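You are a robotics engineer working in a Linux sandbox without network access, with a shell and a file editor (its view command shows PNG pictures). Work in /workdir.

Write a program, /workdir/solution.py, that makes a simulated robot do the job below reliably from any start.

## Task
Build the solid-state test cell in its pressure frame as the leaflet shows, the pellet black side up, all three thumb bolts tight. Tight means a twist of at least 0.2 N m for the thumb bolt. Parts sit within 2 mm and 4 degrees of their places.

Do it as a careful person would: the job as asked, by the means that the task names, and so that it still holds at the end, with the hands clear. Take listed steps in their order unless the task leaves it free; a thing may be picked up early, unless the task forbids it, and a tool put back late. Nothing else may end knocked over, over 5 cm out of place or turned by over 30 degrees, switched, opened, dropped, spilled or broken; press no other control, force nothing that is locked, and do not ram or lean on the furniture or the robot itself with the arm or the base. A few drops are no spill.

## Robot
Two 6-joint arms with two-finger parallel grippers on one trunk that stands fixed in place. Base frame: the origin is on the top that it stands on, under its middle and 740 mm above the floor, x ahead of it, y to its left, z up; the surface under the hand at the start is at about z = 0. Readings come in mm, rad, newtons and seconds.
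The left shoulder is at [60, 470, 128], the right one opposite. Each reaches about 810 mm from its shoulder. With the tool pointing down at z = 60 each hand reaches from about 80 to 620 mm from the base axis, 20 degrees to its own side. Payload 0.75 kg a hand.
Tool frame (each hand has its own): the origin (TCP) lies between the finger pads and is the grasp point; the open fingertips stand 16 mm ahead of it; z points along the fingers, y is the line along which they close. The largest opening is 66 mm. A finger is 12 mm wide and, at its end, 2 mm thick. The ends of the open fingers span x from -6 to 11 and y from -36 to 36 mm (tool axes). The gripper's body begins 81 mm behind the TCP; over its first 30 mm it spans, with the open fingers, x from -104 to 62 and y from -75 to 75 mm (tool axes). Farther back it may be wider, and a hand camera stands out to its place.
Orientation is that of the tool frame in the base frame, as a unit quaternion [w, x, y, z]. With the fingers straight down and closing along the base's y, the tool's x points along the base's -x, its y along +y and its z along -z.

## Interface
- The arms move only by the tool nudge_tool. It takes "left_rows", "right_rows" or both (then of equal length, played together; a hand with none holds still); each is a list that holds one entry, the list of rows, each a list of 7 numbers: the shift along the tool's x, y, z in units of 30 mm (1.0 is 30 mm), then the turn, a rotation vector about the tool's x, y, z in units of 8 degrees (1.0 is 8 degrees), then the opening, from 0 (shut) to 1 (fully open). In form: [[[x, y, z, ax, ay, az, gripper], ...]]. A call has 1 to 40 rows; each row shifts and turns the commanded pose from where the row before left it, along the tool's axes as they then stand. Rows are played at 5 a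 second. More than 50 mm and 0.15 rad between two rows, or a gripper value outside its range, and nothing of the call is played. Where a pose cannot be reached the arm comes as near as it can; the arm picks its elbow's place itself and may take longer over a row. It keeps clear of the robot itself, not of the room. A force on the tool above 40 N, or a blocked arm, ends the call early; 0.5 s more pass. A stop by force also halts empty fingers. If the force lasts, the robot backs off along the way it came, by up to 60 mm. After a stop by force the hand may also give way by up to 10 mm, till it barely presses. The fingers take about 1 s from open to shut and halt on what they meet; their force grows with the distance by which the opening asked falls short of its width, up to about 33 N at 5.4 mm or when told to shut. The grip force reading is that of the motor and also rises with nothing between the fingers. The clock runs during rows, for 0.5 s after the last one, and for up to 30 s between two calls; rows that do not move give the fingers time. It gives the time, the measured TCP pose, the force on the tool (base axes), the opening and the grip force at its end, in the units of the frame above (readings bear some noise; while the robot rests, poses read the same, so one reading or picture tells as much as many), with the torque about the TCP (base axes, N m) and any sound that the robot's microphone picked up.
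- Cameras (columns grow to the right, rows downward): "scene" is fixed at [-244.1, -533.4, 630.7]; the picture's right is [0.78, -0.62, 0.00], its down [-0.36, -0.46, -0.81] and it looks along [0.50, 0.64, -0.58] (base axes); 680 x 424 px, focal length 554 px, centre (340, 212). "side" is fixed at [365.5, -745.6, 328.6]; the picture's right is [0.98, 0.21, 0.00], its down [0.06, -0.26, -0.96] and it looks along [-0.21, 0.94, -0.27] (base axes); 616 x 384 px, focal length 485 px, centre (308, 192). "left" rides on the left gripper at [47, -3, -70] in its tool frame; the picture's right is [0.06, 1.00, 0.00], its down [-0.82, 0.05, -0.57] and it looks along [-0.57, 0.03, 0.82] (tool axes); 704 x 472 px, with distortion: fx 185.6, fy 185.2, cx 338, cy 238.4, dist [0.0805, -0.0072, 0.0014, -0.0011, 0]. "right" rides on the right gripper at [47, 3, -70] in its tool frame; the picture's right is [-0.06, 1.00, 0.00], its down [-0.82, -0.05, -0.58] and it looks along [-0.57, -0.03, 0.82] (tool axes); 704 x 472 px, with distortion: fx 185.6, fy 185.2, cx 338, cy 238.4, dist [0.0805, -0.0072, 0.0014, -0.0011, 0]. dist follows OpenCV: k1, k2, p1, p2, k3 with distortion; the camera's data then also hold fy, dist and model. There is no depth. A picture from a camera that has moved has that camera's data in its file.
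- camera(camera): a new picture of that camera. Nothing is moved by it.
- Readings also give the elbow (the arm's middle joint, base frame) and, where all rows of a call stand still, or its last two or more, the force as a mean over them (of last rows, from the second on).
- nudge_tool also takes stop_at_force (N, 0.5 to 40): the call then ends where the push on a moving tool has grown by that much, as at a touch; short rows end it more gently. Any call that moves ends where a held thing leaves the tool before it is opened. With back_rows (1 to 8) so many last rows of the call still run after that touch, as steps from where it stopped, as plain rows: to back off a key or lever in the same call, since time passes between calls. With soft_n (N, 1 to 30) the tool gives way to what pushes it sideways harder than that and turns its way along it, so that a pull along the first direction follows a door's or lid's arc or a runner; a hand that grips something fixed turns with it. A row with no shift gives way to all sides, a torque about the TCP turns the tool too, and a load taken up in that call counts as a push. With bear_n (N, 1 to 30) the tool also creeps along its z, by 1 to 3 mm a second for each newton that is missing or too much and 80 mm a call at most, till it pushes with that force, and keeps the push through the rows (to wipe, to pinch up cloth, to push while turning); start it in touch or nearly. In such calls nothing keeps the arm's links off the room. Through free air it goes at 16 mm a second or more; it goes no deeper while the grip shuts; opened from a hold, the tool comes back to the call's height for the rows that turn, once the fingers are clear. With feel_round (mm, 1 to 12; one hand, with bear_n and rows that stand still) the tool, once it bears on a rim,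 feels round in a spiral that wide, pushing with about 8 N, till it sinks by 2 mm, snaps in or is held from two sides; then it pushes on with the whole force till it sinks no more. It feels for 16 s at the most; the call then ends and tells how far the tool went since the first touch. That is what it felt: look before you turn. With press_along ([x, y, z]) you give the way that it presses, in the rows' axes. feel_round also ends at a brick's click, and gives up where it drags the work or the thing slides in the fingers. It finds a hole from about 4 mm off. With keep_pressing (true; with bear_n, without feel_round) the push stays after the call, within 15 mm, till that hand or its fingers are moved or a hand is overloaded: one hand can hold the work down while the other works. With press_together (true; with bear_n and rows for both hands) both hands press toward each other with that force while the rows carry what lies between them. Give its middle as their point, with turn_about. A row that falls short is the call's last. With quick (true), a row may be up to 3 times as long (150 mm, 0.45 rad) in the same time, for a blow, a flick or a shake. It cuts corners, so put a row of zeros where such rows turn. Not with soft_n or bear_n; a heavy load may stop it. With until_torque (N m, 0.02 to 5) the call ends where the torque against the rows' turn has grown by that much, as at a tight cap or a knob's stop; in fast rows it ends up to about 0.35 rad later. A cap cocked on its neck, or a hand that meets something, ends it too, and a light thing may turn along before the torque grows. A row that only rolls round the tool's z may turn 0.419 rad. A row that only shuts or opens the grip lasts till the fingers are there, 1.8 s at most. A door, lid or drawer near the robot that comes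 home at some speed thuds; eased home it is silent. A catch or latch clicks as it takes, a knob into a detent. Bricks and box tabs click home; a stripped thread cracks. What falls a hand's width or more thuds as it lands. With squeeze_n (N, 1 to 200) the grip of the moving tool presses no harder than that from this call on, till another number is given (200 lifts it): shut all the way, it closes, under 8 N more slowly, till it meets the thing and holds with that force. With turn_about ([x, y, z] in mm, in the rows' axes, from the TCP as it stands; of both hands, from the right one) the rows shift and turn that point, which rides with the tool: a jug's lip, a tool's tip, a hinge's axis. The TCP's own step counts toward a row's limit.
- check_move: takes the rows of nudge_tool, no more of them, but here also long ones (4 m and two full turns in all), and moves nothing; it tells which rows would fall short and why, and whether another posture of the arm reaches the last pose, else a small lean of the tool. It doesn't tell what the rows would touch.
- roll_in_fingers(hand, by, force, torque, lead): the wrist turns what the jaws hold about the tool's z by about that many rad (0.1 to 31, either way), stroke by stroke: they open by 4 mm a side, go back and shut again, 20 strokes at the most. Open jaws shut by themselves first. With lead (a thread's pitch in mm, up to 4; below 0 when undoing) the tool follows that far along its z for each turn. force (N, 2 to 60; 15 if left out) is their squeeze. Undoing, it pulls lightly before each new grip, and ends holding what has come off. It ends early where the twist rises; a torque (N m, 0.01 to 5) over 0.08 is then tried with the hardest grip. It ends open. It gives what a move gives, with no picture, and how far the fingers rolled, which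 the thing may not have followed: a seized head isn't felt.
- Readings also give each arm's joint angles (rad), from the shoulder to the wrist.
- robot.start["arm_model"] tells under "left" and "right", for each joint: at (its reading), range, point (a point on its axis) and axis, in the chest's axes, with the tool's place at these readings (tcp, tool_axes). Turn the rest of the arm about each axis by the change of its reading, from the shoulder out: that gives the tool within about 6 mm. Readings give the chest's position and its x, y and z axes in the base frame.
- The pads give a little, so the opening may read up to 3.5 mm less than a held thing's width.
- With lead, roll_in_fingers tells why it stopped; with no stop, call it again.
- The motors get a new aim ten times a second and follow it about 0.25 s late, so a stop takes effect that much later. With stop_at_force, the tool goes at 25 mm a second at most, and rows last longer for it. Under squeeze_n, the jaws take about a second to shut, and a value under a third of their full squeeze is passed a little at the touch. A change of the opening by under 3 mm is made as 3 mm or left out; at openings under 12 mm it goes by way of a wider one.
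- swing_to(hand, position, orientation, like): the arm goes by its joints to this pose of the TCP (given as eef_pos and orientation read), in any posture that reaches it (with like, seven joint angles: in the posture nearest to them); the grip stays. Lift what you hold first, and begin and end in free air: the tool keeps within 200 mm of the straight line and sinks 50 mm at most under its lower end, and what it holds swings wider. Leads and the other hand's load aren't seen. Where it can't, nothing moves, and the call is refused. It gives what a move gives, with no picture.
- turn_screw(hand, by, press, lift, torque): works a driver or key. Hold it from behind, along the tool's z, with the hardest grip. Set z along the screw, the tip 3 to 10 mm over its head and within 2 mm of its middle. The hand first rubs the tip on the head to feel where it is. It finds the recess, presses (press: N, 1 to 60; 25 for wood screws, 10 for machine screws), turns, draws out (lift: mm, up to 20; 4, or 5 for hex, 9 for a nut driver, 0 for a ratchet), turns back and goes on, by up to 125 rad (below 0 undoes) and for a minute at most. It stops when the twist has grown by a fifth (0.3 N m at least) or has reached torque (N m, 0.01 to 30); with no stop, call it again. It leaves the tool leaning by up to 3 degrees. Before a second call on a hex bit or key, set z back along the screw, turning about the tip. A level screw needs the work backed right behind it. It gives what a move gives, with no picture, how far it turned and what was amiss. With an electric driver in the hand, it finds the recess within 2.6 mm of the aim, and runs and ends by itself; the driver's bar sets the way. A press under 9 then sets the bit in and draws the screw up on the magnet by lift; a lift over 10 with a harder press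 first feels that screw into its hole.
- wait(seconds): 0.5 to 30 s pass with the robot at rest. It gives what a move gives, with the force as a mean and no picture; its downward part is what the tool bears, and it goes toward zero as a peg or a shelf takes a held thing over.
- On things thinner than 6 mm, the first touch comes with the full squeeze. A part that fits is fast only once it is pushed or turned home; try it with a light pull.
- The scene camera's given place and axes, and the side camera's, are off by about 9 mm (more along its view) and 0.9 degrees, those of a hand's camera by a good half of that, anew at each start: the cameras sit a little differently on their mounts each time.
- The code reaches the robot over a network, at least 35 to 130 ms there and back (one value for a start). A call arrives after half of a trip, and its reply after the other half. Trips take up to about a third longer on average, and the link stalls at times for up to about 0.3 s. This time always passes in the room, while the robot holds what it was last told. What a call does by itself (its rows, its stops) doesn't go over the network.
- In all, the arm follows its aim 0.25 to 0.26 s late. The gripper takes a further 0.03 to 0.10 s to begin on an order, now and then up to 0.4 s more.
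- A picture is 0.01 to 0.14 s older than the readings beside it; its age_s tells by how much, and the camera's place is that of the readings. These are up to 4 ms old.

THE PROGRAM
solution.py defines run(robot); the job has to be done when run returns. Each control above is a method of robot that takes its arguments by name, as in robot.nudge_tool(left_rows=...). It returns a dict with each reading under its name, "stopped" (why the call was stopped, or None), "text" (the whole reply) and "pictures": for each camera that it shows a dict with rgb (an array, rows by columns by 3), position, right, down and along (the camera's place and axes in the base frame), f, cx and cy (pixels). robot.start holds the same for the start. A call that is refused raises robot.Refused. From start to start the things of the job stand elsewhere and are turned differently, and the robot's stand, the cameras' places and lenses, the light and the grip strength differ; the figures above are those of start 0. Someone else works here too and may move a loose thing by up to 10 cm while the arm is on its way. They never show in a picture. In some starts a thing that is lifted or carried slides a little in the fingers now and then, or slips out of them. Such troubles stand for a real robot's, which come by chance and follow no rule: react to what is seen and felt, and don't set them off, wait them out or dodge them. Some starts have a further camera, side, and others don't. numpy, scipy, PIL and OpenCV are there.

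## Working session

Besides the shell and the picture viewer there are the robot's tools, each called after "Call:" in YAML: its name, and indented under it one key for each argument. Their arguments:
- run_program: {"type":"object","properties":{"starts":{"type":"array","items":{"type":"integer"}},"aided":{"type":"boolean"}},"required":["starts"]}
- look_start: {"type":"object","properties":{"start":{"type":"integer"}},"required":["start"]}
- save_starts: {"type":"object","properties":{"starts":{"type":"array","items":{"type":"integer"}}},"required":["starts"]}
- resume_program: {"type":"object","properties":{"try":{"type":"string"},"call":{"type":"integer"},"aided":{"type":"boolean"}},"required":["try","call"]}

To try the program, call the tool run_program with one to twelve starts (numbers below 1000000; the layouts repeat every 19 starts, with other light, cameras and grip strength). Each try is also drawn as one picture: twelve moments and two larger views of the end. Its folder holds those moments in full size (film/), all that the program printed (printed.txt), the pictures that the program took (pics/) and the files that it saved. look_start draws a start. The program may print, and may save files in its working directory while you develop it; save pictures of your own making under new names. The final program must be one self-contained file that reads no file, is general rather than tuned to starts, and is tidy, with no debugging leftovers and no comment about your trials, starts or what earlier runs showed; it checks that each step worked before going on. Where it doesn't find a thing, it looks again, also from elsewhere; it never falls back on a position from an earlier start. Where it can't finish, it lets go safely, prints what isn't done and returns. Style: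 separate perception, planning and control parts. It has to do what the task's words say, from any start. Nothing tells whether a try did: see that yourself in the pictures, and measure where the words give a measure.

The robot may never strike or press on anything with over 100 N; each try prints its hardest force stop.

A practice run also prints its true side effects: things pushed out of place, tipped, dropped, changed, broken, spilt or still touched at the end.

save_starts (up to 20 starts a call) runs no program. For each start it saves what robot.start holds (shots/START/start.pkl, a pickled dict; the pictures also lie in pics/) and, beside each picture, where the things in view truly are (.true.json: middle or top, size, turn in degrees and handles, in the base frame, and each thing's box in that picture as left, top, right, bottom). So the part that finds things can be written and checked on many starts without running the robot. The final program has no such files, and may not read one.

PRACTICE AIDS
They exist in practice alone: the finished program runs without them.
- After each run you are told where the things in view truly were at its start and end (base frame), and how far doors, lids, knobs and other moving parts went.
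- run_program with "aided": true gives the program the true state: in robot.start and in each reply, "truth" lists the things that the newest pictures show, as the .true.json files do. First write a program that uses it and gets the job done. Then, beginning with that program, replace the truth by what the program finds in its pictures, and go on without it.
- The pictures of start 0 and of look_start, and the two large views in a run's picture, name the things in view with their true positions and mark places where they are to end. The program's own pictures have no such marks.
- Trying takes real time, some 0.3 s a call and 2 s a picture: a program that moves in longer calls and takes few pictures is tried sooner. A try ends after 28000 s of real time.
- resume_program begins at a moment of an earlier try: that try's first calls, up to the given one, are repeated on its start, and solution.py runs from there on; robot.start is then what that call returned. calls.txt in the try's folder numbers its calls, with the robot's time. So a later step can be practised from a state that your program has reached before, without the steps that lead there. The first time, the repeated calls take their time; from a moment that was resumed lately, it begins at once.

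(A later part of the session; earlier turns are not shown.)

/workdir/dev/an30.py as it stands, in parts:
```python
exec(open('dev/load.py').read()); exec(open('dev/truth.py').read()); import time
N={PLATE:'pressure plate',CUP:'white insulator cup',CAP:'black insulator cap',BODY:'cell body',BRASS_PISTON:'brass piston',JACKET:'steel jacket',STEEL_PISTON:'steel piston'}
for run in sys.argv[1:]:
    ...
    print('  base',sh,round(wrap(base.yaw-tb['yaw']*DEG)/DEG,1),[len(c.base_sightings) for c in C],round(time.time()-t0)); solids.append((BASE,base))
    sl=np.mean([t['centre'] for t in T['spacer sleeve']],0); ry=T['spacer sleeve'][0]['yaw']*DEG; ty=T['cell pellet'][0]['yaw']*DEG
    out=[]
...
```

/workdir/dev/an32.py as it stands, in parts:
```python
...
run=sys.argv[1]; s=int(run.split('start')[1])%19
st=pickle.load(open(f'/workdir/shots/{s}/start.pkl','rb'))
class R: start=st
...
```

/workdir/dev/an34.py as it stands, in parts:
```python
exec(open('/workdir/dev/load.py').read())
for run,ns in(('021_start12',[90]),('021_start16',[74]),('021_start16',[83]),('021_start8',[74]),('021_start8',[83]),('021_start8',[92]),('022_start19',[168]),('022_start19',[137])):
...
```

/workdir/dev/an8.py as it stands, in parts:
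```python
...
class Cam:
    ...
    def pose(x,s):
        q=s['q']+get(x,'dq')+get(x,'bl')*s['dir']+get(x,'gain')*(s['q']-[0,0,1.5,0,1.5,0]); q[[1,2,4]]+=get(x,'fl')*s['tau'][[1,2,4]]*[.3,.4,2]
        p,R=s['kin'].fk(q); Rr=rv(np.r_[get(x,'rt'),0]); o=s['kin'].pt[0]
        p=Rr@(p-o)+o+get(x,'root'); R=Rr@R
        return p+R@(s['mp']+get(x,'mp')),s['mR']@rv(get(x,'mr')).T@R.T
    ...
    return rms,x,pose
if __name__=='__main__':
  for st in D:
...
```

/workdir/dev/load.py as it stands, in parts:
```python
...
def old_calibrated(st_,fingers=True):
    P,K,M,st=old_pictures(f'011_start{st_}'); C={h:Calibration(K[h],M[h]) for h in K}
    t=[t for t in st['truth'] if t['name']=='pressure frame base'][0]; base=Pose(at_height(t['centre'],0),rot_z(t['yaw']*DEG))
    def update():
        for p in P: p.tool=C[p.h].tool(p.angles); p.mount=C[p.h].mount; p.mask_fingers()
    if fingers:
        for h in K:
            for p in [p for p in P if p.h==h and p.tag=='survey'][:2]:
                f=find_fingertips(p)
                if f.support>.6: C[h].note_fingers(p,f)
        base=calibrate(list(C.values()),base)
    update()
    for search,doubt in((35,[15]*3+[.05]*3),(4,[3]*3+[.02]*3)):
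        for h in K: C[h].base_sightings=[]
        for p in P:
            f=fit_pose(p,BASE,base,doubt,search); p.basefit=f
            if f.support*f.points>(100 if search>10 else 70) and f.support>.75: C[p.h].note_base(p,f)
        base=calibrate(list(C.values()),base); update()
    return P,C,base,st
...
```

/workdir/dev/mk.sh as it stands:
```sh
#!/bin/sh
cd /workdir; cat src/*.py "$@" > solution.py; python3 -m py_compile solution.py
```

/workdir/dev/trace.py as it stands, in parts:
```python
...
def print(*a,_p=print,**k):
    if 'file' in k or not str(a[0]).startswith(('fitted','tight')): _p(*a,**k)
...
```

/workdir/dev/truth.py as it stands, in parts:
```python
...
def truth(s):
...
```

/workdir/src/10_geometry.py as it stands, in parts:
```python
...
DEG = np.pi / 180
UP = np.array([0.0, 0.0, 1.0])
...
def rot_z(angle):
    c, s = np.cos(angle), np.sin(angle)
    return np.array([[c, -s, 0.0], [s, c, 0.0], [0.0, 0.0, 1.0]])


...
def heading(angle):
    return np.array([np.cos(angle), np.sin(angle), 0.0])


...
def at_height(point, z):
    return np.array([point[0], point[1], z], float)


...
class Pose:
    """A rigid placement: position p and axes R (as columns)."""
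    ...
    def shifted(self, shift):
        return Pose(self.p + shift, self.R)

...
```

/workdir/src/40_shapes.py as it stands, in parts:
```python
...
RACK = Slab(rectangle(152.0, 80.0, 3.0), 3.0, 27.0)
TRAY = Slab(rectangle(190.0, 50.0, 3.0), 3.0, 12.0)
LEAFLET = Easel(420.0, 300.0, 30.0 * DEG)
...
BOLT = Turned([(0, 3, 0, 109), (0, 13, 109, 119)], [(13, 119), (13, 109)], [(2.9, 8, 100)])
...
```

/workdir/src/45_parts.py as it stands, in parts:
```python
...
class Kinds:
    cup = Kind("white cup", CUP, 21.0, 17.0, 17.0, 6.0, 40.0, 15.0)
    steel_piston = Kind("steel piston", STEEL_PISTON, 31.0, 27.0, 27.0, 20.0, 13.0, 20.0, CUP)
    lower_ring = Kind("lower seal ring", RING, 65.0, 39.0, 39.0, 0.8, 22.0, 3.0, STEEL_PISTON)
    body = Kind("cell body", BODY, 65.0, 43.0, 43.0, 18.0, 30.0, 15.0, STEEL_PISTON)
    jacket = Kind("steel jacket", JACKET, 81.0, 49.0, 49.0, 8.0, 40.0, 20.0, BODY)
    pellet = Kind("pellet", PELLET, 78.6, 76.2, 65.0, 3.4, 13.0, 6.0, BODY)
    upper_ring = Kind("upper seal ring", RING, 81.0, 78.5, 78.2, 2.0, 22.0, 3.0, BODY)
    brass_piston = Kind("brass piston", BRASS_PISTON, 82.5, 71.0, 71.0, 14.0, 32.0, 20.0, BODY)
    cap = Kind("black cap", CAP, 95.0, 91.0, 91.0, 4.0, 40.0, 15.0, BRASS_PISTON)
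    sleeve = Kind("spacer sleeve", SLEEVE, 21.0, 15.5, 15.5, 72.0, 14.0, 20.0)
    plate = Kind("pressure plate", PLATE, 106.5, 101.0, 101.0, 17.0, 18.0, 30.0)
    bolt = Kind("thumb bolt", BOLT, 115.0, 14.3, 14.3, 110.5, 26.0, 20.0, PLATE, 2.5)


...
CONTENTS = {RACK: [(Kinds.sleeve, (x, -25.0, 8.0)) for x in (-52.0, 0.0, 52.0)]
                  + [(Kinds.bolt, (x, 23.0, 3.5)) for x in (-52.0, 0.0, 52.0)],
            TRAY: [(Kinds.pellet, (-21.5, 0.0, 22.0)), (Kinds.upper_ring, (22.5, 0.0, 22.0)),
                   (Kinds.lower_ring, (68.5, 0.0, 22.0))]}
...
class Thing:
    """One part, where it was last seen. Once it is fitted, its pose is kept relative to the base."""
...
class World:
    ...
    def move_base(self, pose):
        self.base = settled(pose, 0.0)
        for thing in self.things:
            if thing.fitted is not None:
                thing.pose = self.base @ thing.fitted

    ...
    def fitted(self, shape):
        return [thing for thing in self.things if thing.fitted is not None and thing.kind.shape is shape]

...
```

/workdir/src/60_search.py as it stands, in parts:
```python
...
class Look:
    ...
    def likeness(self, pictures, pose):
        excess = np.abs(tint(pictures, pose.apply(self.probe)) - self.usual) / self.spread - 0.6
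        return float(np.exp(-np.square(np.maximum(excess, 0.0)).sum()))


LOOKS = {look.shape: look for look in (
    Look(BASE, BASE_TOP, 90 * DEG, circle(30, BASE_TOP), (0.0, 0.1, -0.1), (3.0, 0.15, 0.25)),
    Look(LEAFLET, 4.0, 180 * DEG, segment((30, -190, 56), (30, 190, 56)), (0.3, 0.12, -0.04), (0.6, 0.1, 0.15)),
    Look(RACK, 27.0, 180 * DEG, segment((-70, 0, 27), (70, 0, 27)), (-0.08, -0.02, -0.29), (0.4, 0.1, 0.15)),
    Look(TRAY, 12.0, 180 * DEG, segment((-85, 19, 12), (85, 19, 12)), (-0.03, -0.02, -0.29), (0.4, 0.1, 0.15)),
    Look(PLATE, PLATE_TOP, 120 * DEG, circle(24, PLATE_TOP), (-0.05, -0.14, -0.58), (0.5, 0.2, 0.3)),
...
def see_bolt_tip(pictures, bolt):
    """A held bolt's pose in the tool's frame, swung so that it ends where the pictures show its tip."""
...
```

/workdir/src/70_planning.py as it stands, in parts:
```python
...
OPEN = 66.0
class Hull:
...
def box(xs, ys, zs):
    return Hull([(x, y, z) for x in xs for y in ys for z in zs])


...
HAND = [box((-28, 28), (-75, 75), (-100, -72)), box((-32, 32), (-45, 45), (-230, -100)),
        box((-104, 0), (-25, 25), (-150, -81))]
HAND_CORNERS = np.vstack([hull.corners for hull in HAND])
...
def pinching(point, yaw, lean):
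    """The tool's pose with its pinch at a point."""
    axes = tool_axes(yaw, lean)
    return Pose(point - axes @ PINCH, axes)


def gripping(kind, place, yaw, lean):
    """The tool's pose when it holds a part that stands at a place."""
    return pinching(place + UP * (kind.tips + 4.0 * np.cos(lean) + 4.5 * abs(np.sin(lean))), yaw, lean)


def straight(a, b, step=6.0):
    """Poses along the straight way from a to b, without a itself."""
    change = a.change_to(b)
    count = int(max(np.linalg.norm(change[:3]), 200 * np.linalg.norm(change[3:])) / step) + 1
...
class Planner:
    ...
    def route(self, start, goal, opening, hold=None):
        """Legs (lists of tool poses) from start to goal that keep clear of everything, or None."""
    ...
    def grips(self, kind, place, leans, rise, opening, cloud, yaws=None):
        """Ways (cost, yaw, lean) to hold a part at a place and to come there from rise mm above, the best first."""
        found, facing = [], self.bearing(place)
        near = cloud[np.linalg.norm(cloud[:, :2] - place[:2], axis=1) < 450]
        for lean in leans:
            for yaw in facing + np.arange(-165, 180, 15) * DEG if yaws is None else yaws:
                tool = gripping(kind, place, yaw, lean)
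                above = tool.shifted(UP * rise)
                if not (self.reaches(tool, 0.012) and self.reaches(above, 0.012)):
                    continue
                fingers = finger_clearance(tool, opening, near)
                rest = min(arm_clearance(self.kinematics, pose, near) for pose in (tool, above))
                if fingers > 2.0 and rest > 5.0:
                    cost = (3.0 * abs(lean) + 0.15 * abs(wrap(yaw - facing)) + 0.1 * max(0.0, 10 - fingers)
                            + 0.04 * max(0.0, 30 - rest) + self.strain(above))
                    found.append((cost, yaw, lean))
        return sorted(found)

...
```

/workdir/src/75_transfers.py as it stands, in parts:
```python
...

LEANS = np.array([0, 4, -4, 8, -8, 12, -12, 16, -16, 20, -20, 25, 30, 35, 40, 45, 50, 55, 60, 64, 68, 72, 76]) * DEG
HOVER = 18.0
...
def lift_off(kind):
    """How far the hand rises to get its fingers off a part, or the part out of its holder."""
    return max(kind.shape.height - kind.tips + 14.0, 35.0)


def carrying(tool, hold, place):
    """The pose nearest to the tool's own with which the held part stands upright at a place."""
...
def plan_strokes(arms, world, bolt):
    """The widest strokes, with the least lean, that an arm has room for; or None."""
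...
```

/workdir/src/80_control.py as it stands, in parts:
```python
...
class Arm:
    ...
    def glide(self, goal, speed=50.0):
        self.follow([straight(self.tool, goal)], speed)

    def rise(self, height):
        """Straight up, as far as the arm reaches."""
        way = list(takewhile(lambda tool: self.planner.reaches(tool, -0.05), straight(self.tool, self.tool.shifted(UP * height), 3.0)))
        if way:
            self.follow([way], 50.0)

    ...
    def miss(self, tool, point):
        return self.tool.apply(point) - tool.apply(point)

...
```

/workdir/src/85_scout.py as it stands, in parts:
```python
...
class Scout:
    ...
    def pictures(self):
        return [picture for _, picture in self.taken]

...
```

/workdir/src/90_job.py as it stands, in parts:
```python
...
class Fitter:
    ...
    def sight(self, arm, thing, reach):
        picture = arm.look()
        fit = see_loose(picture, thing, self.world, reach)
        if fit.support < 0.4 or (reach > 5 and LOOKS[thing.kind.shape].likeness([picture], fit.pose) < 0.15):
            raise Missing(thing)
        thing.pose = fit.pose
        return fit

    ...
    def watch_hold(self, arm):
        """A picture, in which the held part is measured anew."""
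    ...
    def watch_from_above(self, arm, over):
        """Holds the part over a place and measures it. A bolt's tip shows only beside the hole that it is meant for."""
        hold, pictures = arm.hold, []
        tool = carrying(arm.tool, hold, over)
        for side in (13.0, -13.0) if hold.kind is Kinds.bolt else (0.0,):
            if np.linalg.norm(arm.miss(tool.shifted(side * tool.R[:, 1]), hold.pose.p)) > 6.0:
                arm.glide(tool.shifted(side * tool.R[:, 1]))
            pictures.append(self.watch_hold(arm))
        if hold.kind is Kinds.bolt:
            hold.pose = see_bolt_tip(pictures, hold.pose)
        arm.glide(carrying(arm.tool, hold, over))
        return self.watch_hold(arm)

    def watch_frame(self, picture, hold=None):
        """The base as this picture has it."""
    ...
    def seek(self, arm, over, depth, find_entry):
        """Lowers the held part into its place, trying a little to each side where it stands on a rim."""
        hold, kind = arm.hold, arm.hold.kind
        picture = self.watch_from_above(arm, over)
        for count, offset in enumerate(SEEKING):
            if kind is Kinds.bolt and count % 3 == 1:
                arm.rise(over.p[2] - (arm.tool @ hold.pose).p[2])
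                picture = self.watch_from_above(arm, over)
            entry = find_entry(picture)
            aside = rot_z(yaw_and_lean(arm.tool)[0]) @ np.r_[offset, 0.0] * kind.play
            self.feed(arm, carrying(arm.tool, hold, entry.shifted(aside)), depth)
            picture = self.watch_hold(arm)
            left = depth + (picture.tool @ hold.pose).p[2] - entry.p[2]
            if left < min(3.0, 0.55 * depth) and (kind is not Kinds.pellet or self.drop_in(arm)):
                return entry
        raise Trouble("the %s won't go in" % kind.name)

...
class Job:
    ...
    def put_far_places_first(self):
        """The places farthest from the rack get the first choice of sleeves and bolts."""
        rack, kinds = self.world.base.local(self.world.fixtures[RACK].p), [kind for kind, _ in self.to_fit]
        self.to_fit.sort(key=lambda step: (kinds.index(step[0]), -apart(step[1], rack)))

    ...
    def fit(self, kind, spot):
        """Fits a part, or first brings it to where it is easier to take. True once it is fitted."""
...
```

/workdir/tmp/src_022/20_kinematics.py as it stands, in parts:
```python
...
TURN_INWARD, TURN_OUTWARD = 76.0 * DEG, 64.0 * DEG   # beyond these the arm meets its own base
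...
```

View /workdir/tmp/z.png

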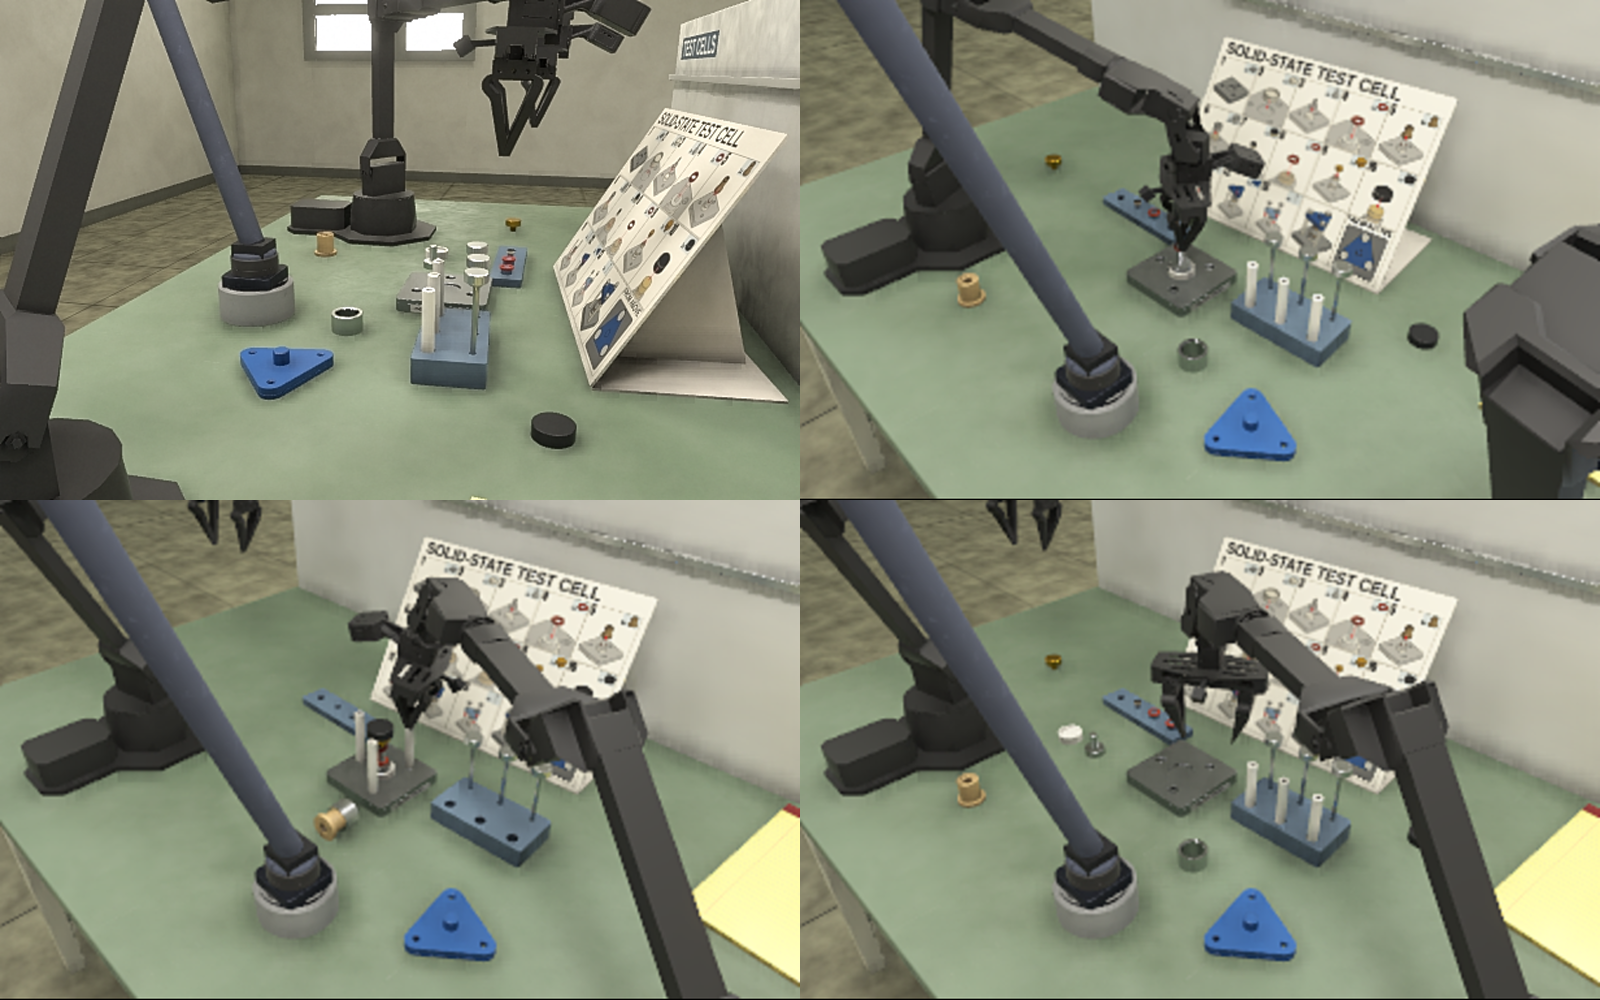

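```bash
cd /workdir; cat > dev/ed.py <<'EOF'
def edit(f,*pairs):
    s=open('/workdir/src/'+f).read()
    for a,b in pairs:
        assert s.count(a)==1,(f,a,s.count(a)); s=s.replace(a,b)
    open('/workdir/src/'+f,'w').write(s)
EOF
python3 - <<'EOF'
exec(open('dev/ed.py').read())
edit('70_planning.py',
('''        box((-104, 0), (-25, 25), (-150, -81))]''','''        box((-104, 0), (-25, 25), (-150, -81)),
        Hull([(x, y, z) for x, z in ((28, -76), (55, -64), (64, -78), (62, -86), (28, -100)) for y in (-16, 16)])]'''),
('''    """The tool's pose when it holds a part that stands at a place."""
    return pinching(place + UP * (kind.tips + 4.0 * np.cos(lean) + 4.5 * abs(np.sin(lean))), yaw, lean)
''','''    """The tool's pose when it holds a part that stands at a place.

    A hand that leans far takes it higher up, to keep its camera off the table, and with the very tips."""
    tips = np.clip(56.0 * np.sin(lean) - 94.0 * np.cos(lean) + 6.0, kind.tips, max(kind.tips, kind.shape.height - 3.5))
    short = np.clip(0.8 * (lean / DEG - 60.0), 0.0, 3.0 + 0.12 * kind.width)
    return pinching(place + UP * (tips + 4.0 * np.cos(lean) + 4.5 * abs(np.sin(lean))) - short * heading(yaw), yaw, lean)
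'''),
('''        for lean in leans:
            for yaw in facing + np.arange(-165, 180, 15) * DEG if yaws is None else yaws:
''','''        if yaws is None:        # they include the one that reaches farthest past the end of the shoulder's turn
            yaws = np.sign(self.kinematics.shoulder[1]) * (np.pi / 2 - TURN_INWARD) + np.arange(24) * 15 * DEG
        for lean in leans:
            for yaw in yaws:
'''))
edit('75_transfers.py',("45, 50, 55, 60, 64, 68, 72, 76])","45, 50, 54, 58, 61, 63, 65, 66, 67, 68, 69, 70])"))
edit('80_control.py',("        if way:\n","        if way and height > 0.5:\n"))
edit('90_job.py',
('''        hold, pictures = arm.hold, []
        tool = carrying(arm.tool, hold, over)
        for side in (13.0, -13.0) if hold.kind is Kinds.bolt else (0.0,):
            if np.linalg.norm(arm.miss(tool.shifted(side * tool.R[:, 1]), hold.pose.p)) > 6.0:
                arm.glide(tool.shifted(side * tool.R[:, 1]))
            pictures.append(self.watch_hold(arm))
        if hold.kind is Kinds.bolt:
            hold.pose = see_bolt_tip(pictures, hold.pose)
        arm.glide(carrying(arm.tool, hold, over))
        return self.watch_hold(arm)
''','''        hold, pictures = arm.hold, []
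        if hold.kind is not Kinds.bolt:
            return self.watch_hold(arm)
        arm.rise(over.p[2] - (arm.tool @ hold.pose).p[2])
        tool = carrying(arm.tool, hold, over)
        for side in (13.0, -13.0):
            arm.glide(tool.shifted(side * tool.R[:, 1]))
            pictures.append(self.watch_hold(arm))
        hold.pose = see_bolt_tip(pictures, hold.pose)
        arm.glide(carrying(arm.tool, hold, over))
        return pictures[-1]
'''),
('''        """Holds the part over a place and measures it. A bolt's tip shows only beside the hole that it is meant for."""''',
 '''        """Measures the part that is held over a place. A bolt is moved aside for that: its tip doesn't show over a hole."""'''),
('''                arm.rise(over.p[2] - (arm.tool @ hold.pose).p[2])
                picture''','''                picture'''),
('''(reach > 5 and LOOKS[thing.kind.shape].likeness([picture], fit.pose) < 0.15)''','''(reach > 5 and fit.support < 0.7 and LOOKS[thing.kind.shape].likeness([picture], fit.pose) < 0.15)'''))
EOF
cat > dev/plancheck.py <<'EOF'
exec(open('/workdir/dev/load.py').read()); exec(open('/workdir/dev/truth.py').read()); import time
NAMES={'white insulator cup':Kinds.cup,'steel piston':Kinds.steel_piston,'cell body':Kinds.body,'steel jacket':Kinds.jacket,'brass piston':Kinds.brass_piston,'black insulator cap':Kinds.cap,'pressure plate':Kinds.plate}
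def seeded(s):
    class R: start=pickle.load(open(f'/workdir/shots/{s}/start.pkl','rb'))
    j=Job(R); w=j.world; T=truth(s); T2=truth((s+19)%38)
    for n in T2:
        if len(T.get(n,[]))<len(T2[n]): T[n]=T2[n]
    t=T['pressure frame base'][0]; w.move_base(Pose(t['centre'],rot_z(t['yaw']*DEG)))
    for n,k in NAMES.items():
        t=T[n][0]; Rz=rot_z(t['yaw']*DEG); w.things.append(Thing(k,Pose(at_height(t['centre']+(Rz@[0,-11.25,0] if k is Kinds.plate else np.zeros(3)),0),Rz)))
    ry=rot_z(T['spacer sleeve'][0]['yaw']*DEG); ty=rot_z(T['cell pellet'][0]['yaw']*DEG)
    w.fixtures[RACK]=Pose(at_height(np.mean([t['centre'] for t in T['spacer sleeve']],0)+ry@[0,25,0],0),ry); w.fixtures[TRAY]=Pose(at_height(T['cell pellet'][0]['centre']+ty@[21.5,0,0],0),ty)
    for h,c in CONTENTS.items(): w.things+=[Thing(k,w.fixtures[h]@Pose(p),h) for k,p in c]
    try: l=pickle.load(open('/workdir/tmp/leaflets.pkl','rb'))[s%19]; w.fixtures[LEAFLET]=Pose(*l)
    except Exception: pass
    return j
if __name__=='__main__':
  for s in map(int,sys.argv[1:]):
    j=seeded(s); w=j.world; j.put_far_places_first(); out=[]; t0=time.time()
    class F:
        def take(self,t):
            self.t=t; a=t.arm; g=gripping(t.thing.kind,t.thing.pose.p+UP*lift_off(t.thing.kind),t.take_yaw,t.lean)
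            if a.planner.route(a.planner.parking,g,OPEN) is None: out.append('NOWAY')
        def set_down(self,arm,place,*a): self.t.thing.pose=Pose(place.p,self.t.thing.pose.R); out.append('F%s%d>'%(arm.side[0],round(self.t.lean/DEG)))
        def insert(self,t,spot): t.thing.fitted=Pose(at_height(spot,t.thing.kind.seat)); w.move_base(w.base); out.append('%s:%s%d'%(t.thing.kind.name.split()[-1][:4],t.arm.side[0],round(t.lean/DEG)))
    j.fitter=F()
    for k,p in j.to_fit:
        try: j.fit(k,p) or j.fit(k,p)
        except Trouble as e:
            out.append(k.name.upper()+':NONE'); th=[t for t in w.things if t.kind is k and t.fitted is None][0]; th.fitted=Pose(at_height(p,k.seat)); w.move_base(w.base)
    for b in w.fitted(BOLT):
        st=plan_strokes(j.arms,w,b); out.append('T%s%d/%d'%(st.arm.side[0],round(st.lean/DEG),round((st.first-st.last)/DEG)) if st else 'T:NONE')
    print(s,'L' if LEAFLET in w.fixtures else '-',' '.join(out),'%.0fs'%(time.time()-t0),flush=True)
EOF
(OMP_NUM_THREADS=1 timeout 560 python3 dev/plancheck.py 0 1 2 3 4 5 6 7 8 > tmp/a.txt 2>&1 & OMP_NUM_THREADS=1 timeout 560 python3 dev/plancheck.py 9 10 11 12 13 14 15 16 17 18 > tmp/b.txt 2>&1; wait); cat tmp/a.txt tmp/b.txt
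```

```text
0 - cup:l0 pist:l0 ring:l0 Fl35> body:l0 jack:r16 pell:l0 ring:l0 pist:l0 cap:r16 slee:l0 slee:l8 slee:r16 plat:r16 bolt:l4 bolt:l16 bolt:r30 Tl0/180 Tl0/180 Tl0/180 26s
1 - cup:r-4 pist:l-4 ring:r4 body:l-4 Fl35> jack:l-8 pell:l-4 ring:l-4 pist:l-4 cap:r0 slee:r8 slee:r0 slee:r0 Fr35> plat:r0 bolt:r-4 bolt:r0 bolt:r0 Tr0/180 Tr0/180 Tr15/130 9s
2 - cup:l0 pist:l0 ring:l0 Fl30> body:l-8 jack:l0 pell:l0 ring:l0 pist:r0 cap:r0 slee:r12 slee:r0 slee:r0 Fr35> plat:r0 bolt:r16 bolt:r12 bolt:r0 Tr0/180 Tl0/180 Tl0/180 29s
3 - cup:l0 pist:l0 ring:l0 body:l0 jack:l0 pell:l0 ring:l0 pist:l0 cap:r0 slee:r4 slee:r0 slee:r0 plat:r-8 bolt:r12 bolt:r12 bolt:r0 Tl0/180 Tl0/180 Tl0/180 17s
4 - cup:l4 pist:l4 ring:r0 Fl54> body:l8 jack:l20 pell:l8 ring:l4 pist:l8 cap:r0 slee:r0 slee:r0 slee:r0 PRESSURE PLATE:NONE bolt:r0 bolt:r0 bolt:r0 Tr0/180 Tr0/180 Tr0/180 7s
5 - cup:l0 pist:l0 ring:l0 Fr30> body:r-12 jack:r0 pell:l0 ring:l0 pist:l0 cap:r0 slee:r0 slee:r0 slee:r0 plat:r0 bolt:r12 bolt:r0 bolt:r0 Tr0/180 Tl0/180 Tl0/180 15s
6 - cup:l0 pist:l-8 ring:l0 body:l20 jack:l0 pell:l0 ring:l0 pist:l0 cap:r0 slee:r0 slee:r0 slee:r0 plat:r-20 bolt:r4 bolt:r4 bolt:r0 Tl0/180 Tl0/180 Tr0/180 10s
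7 - cup:l0 pist:l-20 ring:l0 body:l0 jack:r0 pell:l0 ring:l0 pist:l0 cap:r0 slee:r-4 slee:r0 slee:r0 plat:r0 bolt:r20 bolt:r0 bolt:r16 Tl0/180 Tl0/180 Tl0/180 38s
8 - cup:l-4 Fl30> pist:l-4 ring:l-4 body:l-4 jack:l-4 pell:l-4 ring:l-4 pist:l-4 cap:r-16 slee:l16 slee:r12 slee:r25 plat:r-16 bolt:l20 bolt:r25 bolt:r20 Tl20/110 Tl20/110 Tl0/180 24s
9 - WHITE CUP:NONE Fl50> pist:r16 ring:r4 body:l20 jack:r0 Fl0> pell:r8 ring:r12 pist:l20 cap:r0 slee:r0 slee:r16 slee:r0 Fr40> plat:r0 bolt:r0 bolt:r-12 bolt:r0 Tr20/90 Tr0/180 Tr0/180 13s
10 - cup:r-4 pist:l0 ring:l0 Fr30> body:r-12 jack:l0 pell:l0 ring:l0 pist:l0 cap:r20 slee:r4 slee:r0 slee:r0 plat:r0 bolt:r20 bolt:r16 bolt:r0 Tr0/180 Tl0/180 Tr0/180 16s
11 - cup:l-20 pist:l-8 ring:r0 body:l8 Fl67> jack:l-8 pell:l-8 ring:l8 pist:l-12 cap:l25 slee:r0 slee:r-8 slee:r0 Fr45> plat:r0 bolt:r0 bolt:r-8 bolt:r0 Tl0/180 Tr0/180 Tr15/90 9s
12 - Fl58> cup:l-8 pist:r-20 ring:l-8 body:l-8 jack:l8 pell:l-8 ring:l-8 pist:l-8 cap:r-20 slee:l16 slee:l20 slee:r-4 plat:r20 bolt:l16 bolt:r25 bolt:r20 Tl15/110 Tl0/180 Tl30/100 19s
13 - cup:l0 Fl35> pist:l-4 ring:l0 body:l0 jack:l0 pell:l0 ring:l0 pist:l0 cap:l25 slee:r0 slee:r-4 slee:r0 plat:r0 bolt:r0 bolt:r-4 bolt:r0 Tr0/180 Tl0/180 Tr8/130 6s
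14 - cup:l0 pist:l20 ring:l0 body:l0 jack:l16 pell:l0 ring:l0 pist:l0 cap:r0 slee:r4 slee:r0 slee:r0 Fr40> plat:r-4 bolt:r20 bolt:r0 bolt:r8 Tr0/180 Tl0/180 Tl0/180 17s
15 - cup:l-16 Fl58> pist:l0 ring:l0 body:l0 jack:l0 pell:l0 ring:l0 pist:l0 cap:r0 slee:r25 slee:r4 slee:r0 plat:r12 bolt:r25 bolt:r20 bolt:r4 Tl0/180 Tl0/180 Tl0/180 80s
16 - cup:l0 pist:l0 ring:l0 body:l0 jack:l20 pell:l0 ring:l0 pist:l0 cap:r16 slee:l30 slee:r25 slee:r4 plat:l4 bolt:r35 bolt:r40 bolt:r20 Tl0/180 Tl0/180 Tl0/180 14s
17 - cup:l-8 pist:r-8 ring:l-8 body:l-12 jack:l-8 pell:l-8 ring:l-8 pist:r8 cap:r-8 slee:r20 slee:r0 slee:r12 Fr58> plat:l-8 bolt:r-16 bolt:r0 bolt:r-4 Tl25/90 Tr15/130 Tl0/180 13s
18 - cup:l0 pist:l0 ring:l0 body:l8 jack:l4 pell:l0 ring:l0 pist:r0 cap:r0 slee:r0 slee:r0 slee:r0 plat:r8 bolt:r4 bolt:r8 bolt:r0 Tr0/180 Tr0/180 Tl0/180 6s
```

```bash
cd /workdir; ls; wc -l src/*.py; tail -5 tmp/mon.txt; pgrep -af mon.sh; sh dev/mk.sh dev/trace.py; python3 -c "import solution; print('ok')"
```

```text
__pycache__
dev
pics
runs
shots
solution.py
src
start0
tmp
   103 src/10_geometry.py
    79 src/20_kinematics.py
   166 src/30_picture.py
   199 src/40_shapes.py
   104 src/45_parts.py
    83 src/50_calibration.py
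   282 src/60_search.py
   231 src/70_planning.py
   136 src/75_transfers.py
   214 src/80_control.py
   163 src/85_scout.py
   386 src/90_job.py
  2146 total
22:10 397 3587 0.01 15/112 
5141 sh dev/mon.sh
ok
```

```bash
cd /workdir; cat src/90_job.py
```

```text
# =====================================================================
# Control: handling the parts
# =====================================================================

SEEKING = [(0, 0), (0, 0), (1, 0), (-1, 0), (0, 1), (0, -1), (0, 0), (1.2, 1.2), (-1.2, -1.2), (1.2, -1.2), (-1.2, 1.2)]


class Fitter:
    """Takes parts and puts them down, watching each move with the hand's camera."""

    def __init__(self, scout):
        self.scout, self.arms, self.world = scout, scout.arms, scout.world

    def sight(self, arm, thing, reach):
        picture = arm.look()
        fit = see_loose(picture, thing, self.world, reach)
        if fit.support < 0.4 or (reach > 5 and fit.support < 0.7 and LOOKS[thing.kind.shape].likeness([picture], fit.pose) < 0.15):
            raise Missing(thing)
        thing.pose = fit.pose
        return fit

    def take(self, transfer):
        arm, thing, kind = transfer.arm, transfer.thing, transfer.thing.kind

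        def grip(height=0.0):
            return gripping(kind, thing.pose.p + UP * height, transfer.take_yaw, transfer.lean)

        self.scout.visit(arm, [])
        arm.travel(grip(lift_off(kind)))
        self.sight(arm, thing, 15.0 if thing.holder is None else 8.0)
        arm.set_fingers(spread(kind))
        arm.follow([straight(arm.tool, grip(lift_off(kind))), straight(grip(lift_off(kind)), grip(2.0))], 50.0)
        arm.settle(grip(0.5), 1.0, tries=4)
        self.sight(arm, thing, 3.0)
        arm.settle(grip(), 0.7, height_tolerance=0.7 if kind.shape.height < 10 else 1.3)
        arm.set_fingers(0.0, kind.squeeze)
        support = self.sight(arm, thing, 3.0).support
        arm.hold = Hold(thing, arm.tool.inverse() @ thing.pose, support, arm.tool)
        if not arm.gripped:
            arm.hold = None
            raise Missing(thing)
        arm.rise(lift_off(kind))

    def watch_hold(self, arm):
        """A picture, in which the held part is measured anew."""
        if not arm.gripped:
            raise Trouble("the %s has left the fingers" % arm.hold.kind.name)
        picture = arm.look()
        fit = see_held(picture, arm.hold, self.world)
        if fit.support > 0.45:
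            arm.hold.pose = picture.tool.inverse() @ fit.pose
        return picture

    def watch_from_above(self, arm, over):
        """Measures the part that is held over a place. A bolt is moved aside for that: its tip doesn't show over a hole."""
        hold, pictures = arm.hold, []
        if hold.kind is not Kinds.bolt:
            return self.watch_hold(arm)
        arm.rise(over.p[2] - (arm.tool @ hold.pose).p[2])
        tool = carrying(arm.tool, hold, over)
        for side in (13.0, -13.0):
            arm.glide(tool.shifted(side * tool.R[:, 1]))
            pictures.append(self.watch_hold(arm))
        hold.pose = see_bolt_tip(pictures, hold.pose)
        arm.glide(carrying(arm.tool, hold, over))
        return pictures[-1]

    def watch_frame(self, picture, hold=None):
        """The base as this picture has it."""
        base = see_base(picture, self.world, hold)
        if base is not None:
            self.world.move_base(base)
        return base or self.world.base

    def watch_mate(self, picture, base, kind, hold=None):
        """Measures the fitted part that centres a kind of part anew. False if it doesn't show."""
        for mate in self.world.fitted(kind.mate):
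            fit = see_fitted(picture, mate, base, self.world, hold, 0.6)
            if fit.support < 0.5 or fit.points < 25:
                return False
            mate.fitted = settled(base.inverse() @ fit.pose, mate.fitted.p[2])
        return True

    def aim_point(self, picture, hold, spot):
        """Where in this picture the held part has to enter the frame."""
        base = self.watch_frame(picture, hold)
        self.watch_mate(picture, base, hold.kind, hold)
        for mate in self.world.fitted(hold.kind.mate):
            spot = mate.fitted.apply(spot)
        return base @ Pose(at_height(spot, hold.kind.entry))

    def insert(self, transfer, spot):
        arm, thing, kind = transfer.arm, transfer.thing, transfer.thing.kind
        over = self.world.base @ Pose(at_height(spot, kind.entry + HOVER))
        arm.travel(gripping(kind, over.p, transfer.put_yaw, transfer.lean))
        thing.bound_for = spot
        entry = self.seek(arm, over, kind.entry - kind.release, lambda picture: self.aim_point(picture, arm.hold, spot))
        self.let_go(arm)
        if not self.check_seat(thing, [arm.look()], self.world.base.local(entry.p)):
            raise Missing(thing)

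    def seek(self, arm, over, depth, find_entry):
        """Lowers the held part into its place, trying a little to each side where it stands on a rim."""
        hold, kind = arm.hold, arm.hold.kind
        picture = self.watch_from_above(arm, over)
        for count, offset in enumerate(SEEKING):
            if kind is Kinds.bolt and count % 3 == 1:
                picture = self.watch_from_above(arm, over)
            entry = find_entry(picture)
            aside = rot_z(yaw_and_lean(arm.tool)[0]) @ np.r_[offset, 0.0] * kind.play
            self.feed(arm, carrying(arm.tool, hold, entry.shifted(aside)), depth)
            picture = self.watch_hold(arm)
            left = depth + (picture.tool @ hold.pose).p[2] - entry.p[2]
            if left < min(3.0, 0.55 * depth) and (kind is not Kinds.pellet or self.drop_in(arm)):
                return entry
        raise Trouble("the %s won't go in" % kind.name)

    def feed(self, arm, tool, depth):
        """From just above a pose down by depth, or until the held part meets something."""
        point = arm.hold.pose.p
        arm.rise(-arm.miss(tool, point)[2] + 2.0)
        arm.glide(tool.shifted(UP * 3.0), 30.0)
        arm.settle(tool.shifted(UP * 2.5), 0.5 * arm.hold.kind.play, point)
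        if depth > 14.0:
            mouth = 8.0 if depth < 40.0 else 18.0
            if arm.lower(tool.shifted(-UP * mouth), point) > 2.0:
                return
            if depth > 40.0:
                arm.glide(tool.shifted(-UP * (depth - 10.0)), 30.0)
            if arm.lower(tool.shifted(-UP * (depth - 4.0)), point, 2.5) > 2.0:
                return
        arm.lower(tool.shifted(-UP * (depth + 2.5 * (arm.hold.kind is not Kinds.pellet))), point)

    def drop_in(self, arm):
        """Lets the pellet fall down the bore, and feels for it. The fingertips have no more room there."""
        arm.relax()
        arm.set_fingers(arm.opening + 3.4)
        arm.set_fingers(0.0, arm.hold.kind.squeeze)
        return not arm.gripped

    def let_go(self, arm):
        thing, kind = arm.hold.thing, arm.hold.kind
        thing.pose, thing.holder = settled(arm.tool @ arm.hold.pose), None
        if arm.gripped:
            arm.relax()
            arm.set_fingers(kind.width + 10.0)
        arm.hold = None
        arm.rise(lift_off(kind))
        arm.set_fingers(OPEN)

    def check_seat(self, thing, pictures, place):
        """True if the part sits at its place in the frame; looks from elsewhere too, if these pictures leave a doubt."""
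        thing.fitted = Pose(at_height(place, thing.kind.seat))
        self.world.move_base(self.world.base)
        if not any(self.seated(picture, thing) for picture in pictures):
            seen = [self.seated(picture, thing) for picture in self.scout.look_round(thing.pose.p, 170.0, 3)]
            if sum(seen) <= len(seen) / 2:
                thing.fitted = None
        return thing.fitted is not None

    def seated(self, picture, thing):
        base = self.watch_frame(picture)
        mate_shows = self.watch_mate(picture, base, thing.kind)
        if thing.kind is Kinds.pellet:
            return mate_shows
        fit = see_fitted(picture, thing, base, self.world, slack=2.0)
        found = base.inverse() @ fit.pose
        if fit.support < 0.45 or apart(found.p, thing.bound_for) > 2.8 or found.tilt > 4 * DEG:
            return False
        thing.fitted = settled(found, thing.kind.seat)
        return True

    def set_down(self, arm, place, yaw, lean, depth=0.0):
        """Puts the held part down outside the frame, where it sinks by depth into a holder."""
        hold, entry = arm.hold, place.shifted(UP * depth)
        arm.travel(gripping(hold.kind, entry.p + UP * HOVER, yaw, lean))
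        if depth:
            self.seek(arm, entry.shifted(UP * HOVER), depth, lambda picture: entry)
        else:
            self.watch_hold(arm)
            self.feed(arm, carrying(arm.tool, hold, entry), 0.0)
        self.let_go(arm)
        hold.thing.pose = settled(hold.thing.pose, place.p[2])

    def put_back(self, arm):
        hold, thing, holder = arm.hold, arm.hold.thing, arm.hold.thing.holder
        over_frame = BASE.distance(self.world.base.local((arm.tool @ hold.pose).p)[None, :2])[0] < 0
        arm.rise(max(thing.kind.entry + HOVER - (arm.tool @ hold.pose).p[2], 5.0) if over_frame else 15.0)
        place = settled(hold.taken_at @ hold.pose, thing.pose.p[2]) if thing.kind is Kinds.bolt else thing.pose
        self.set_down(arm, place, *yaw_and_lean(hold.taken_at), RACK.height - place.p[2] if holder is RACK else 0.0)
        thing.holder, thing.bound_for = holder, None


class Turner:
    """Runs a bolt down stroke by stroke, then tightens it."""

    SNUG, TIGHT = 0.12, 0.36        # N m; the reading holds some friction beside the bolt's 0.2

    def __init__(self, fitter, strokes):
        self.fitter, self.world = fitter, fitter.world
        self.strokes, self.arm, self.bolt = strokes, strokes.arm, strokes.bolt

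    def tighten(self):
        arm, strokes = self.arm, self.strokes
        self.fitter.scout.visit(arm, [])
        arm.travel(strokes.tool(strokes.first).shifted(UP * 25))
        self.watch()
        arm.set_fingers(38.0)
        arm.glide(strokes.tool(strokes.first).shifted(UP * 1.5))
        for count in range(int(60.0 / (strokes.first - strokes.last))):
            self.take_hold(10.0, watch=count % 4 == 0)
            snug = arm.turn(strokes.arc(strokes.first, strokes.last), self.SNUG)
            self.go_back()
            if snug and self.torque_up():
                break
        else:
            raise Trouble("a thumb bolt turns but doesn't get tight")
        arm.set_fingers(44.0)
        arm.rise(25.0)
        arm.set_fingers(OPEN)
        if self.watch() > BOLT_TIGHT + 2.5:
            raise Trouble("a thumb bolt is tight before it is down")

    def watch(self):
        """Measures the bolt's head anew; returns the height of its tip."""
        picture = self.arm.look()
        base = self.fitter.watch_frame(picture)
        fit = fit_pose(picture, BOLT, self.bolt.pose, [1.0, 1.0, 2.5, 0.002, 0.002, 0.001], 4.0,
                       self.world.blockers(self.bolt.pose.p, [self.bolt]))
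        if fit.support > 0.5:
            self.bolt.pose = fit.pose
            self.bolt.fitted = Pose(at_height(self.bolt.fitted.p, base.local(fit.pose.p)[2]))
        return self.bolt.fitted.p[2]

    def take_hold(self, squeeze, watch):
        arm, strokes = self.arm, self.strokes
        if watch:
            self.watch()
        arm.settle(strokes.tool(strokes.first), 0.8, HUB, 4)
        arm.set_fingers(0.0, squeeze)
        if not -4.0 < arm.opening - Kinds.bolt.width < 1.5:
            raise Trouble("the fingers have missed a thumb bolt's head")

    def go_back(self):
        arm, strokes = self.arm, self.strokes
        arm.set_fingers(36.0)
        if strokes.lean:
            yaw = strokes.first + wrap(yaw_and_lean(arm.tool)[0] - strokes.first)
            arm.follow([strokes.arc(yaw, strokes.first)], 170.0)
        else:
            arm.step(strokes.tool(strokes.first), HUB, learn=False)

    def torque_up(self):
        """Turns on in short steps with a hard grip. True once the twist is high enough."""
        arm, strokes, yaw, twist = self.arm, self.strokes, self.strokes.first, 0.0
        self.take_hold(25.0, watch=True)
        while twist < self.TIGHT and yaw > strokes.first - 0.9:
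            yaw -= 0.02 if twist > 0.15 else 0.04
            arm.step(strokes.tool(yaw), HUB, 4.0, learn=False)
            twist = arm.reading("moment")[2]
        arm.relax()
        if twist < self.TIGHT:
            self.go_back()
        return twist >= self.TIGHT


# =====================================================================
# The job
# =====================================================================

class Job:
    TRIES = 7

    def __init__(self, robot):
        self.world, link = World(), Link(robot)
        self.arms = [Arm(link, side, self.world) for side in ("left", "right")]
        self.scout = Scout(self.arms, self.world)
        self.fitter = Fitter(self.scout)
        self.to_fit, self.to_tighten = list(LEAFLET_STEPS), len(BOLT_PLACES)

    def build(self):
        self.scout.survey()
        self.put_far_places_first()
        while self.to_fit:
            self.persist(self.fit, *self.to_fit[0])
            print("fitted:", self.to_fit.pop(0)[0].name)
        for bolt in self.world.fitted(BOLT):
            self.persist(self.tighten, bolt)
            self.to_tighten -= 1
            print("tight: thumb bolt")
        make_room(self.arms)

    def put_far_places_first(self):
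        """The places farthest from the rack get the first choice of sleeves and bolts."""
        rack, kinds = self.world.base.local(self.world.fixtures[RACK].p), [kind for kind, _ in self.to_fit]
        self.to_fit.sort(key=lambda step: (kinds.index(step[0]), -apart(step[1], rack)))

    def persist(self, step, *arguments):
        """Repeats a step, setting things right in between, until it tells that it is done."""
        trouble = None
        for _ in range(self.TRIES):
            try:
                if trouble is not None:
                    trouble, last = None, trouble
                    self.recover(last)
                if step(*arguments):
                    return
            except Trouble as new:
                trouble = new
                print("trouble:", trouble)
        raise trouble or Trouble("a step doesn't come to an end")

    def fit(self, kind, spot):
        """Fits a part, or first brings it to where it is easier to take. True once it is fitted."""
        world, place = self.world, self.world.base @ Pose(at_height(spot, kind.seat))
        if any(thing.kind is kind and apart(thing.fitted.p, spot) < 10 for thing in world.fitted(kind.shape)):
            return True
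        things = [thing for thing in world.things if thing.kind is kind and thing.fitted is None]
        if not things:
            raise Trouble("no %s was found" % kind.name)
        plans = [plan_transfer(self.arms, world, thing, place, fitting_leans(kind)) for thing in things]
        transfer = min(filter(None, plans), key=lambda plan: plan.cost, default=None)
        if transfer is None:
            fetch = plan_fetch(self.arms, world, things[0], place)
            if fetch is not None:
                self.fitter.take(fetch)
                self.fitter.set_down(fetch.arm, fetch.place, fetch.put_yaw, fetch.lean)
                return False
            transfer = plan_transfer(self.arms, world, things[0], place, LEANS[LEANS < 46 * DEG])
        if transfer is None:
            raise Trouble("no arm can bring the %s to its place" % kind.name)
        self.fitter.take(transfer)
        self.fitter.insert(transfer, spot)
        return True

    def tighten(self, bolt):
        strokes = plan_strokes(self.arms, self.world, bolt)
        if strokes is None:
            raise Trouble("no arm has room to turn a thumb bolt")
        Turner(self.fitter, strokes).tighten()
        return True

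    def recover(self, trouble):
        lost = self.free_hands()
        if isinstance(trouble, Missing):
            lost = trouble.what
        if lost is BASE:
            self.scout.find_base()
        elif lost is not None:
            if lost.bound_for is None or isinstance(trouble, Missing) or not self.fitter.check_seat(lost, [], lost.bound_for):
                lost.bound_for = None
                self.scout.find(lost)

    def free_hands(self):
        """Puts back what the hands hold and lifts them clear. Returns a part that has slipped out, if any."""
        lost = None
        for arm in self.arms:
            arm.relax()
            if arm.gripped:
                self.fitter.put_back(arm)
            elif arm.hold is not None:
                lost = arm.hold.thing
                lost.pose, arm.hold = settled(arm.tool @ arm.hold.pose, lost.pose.p[2]), None
            if arm.tool.p[2] < 190.0:
                arm.set_fingers(min(arm.opening + 10.0, OPEN))
                arm.rise(35.0)
        return lost

    def give_up(self, trouble):
        try:
            self.free_hands()
            make_room(self.arms)
        except Trouble as further:
            print("trouble:", further)
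        undone = ["fit the " + kind.name for kind, _ in self.to_fit] + ["tighten a thumb bolt"] * self.to_tighten
        print("Stopped because %s. Not done: %s." % (trouble, ", ".join(undone) or "clear the hands"))


def run(robot):
    job = Job(robot)
    try:
        job.build()
    except Trouble as trouble:
        job.give_up(trouble)
```

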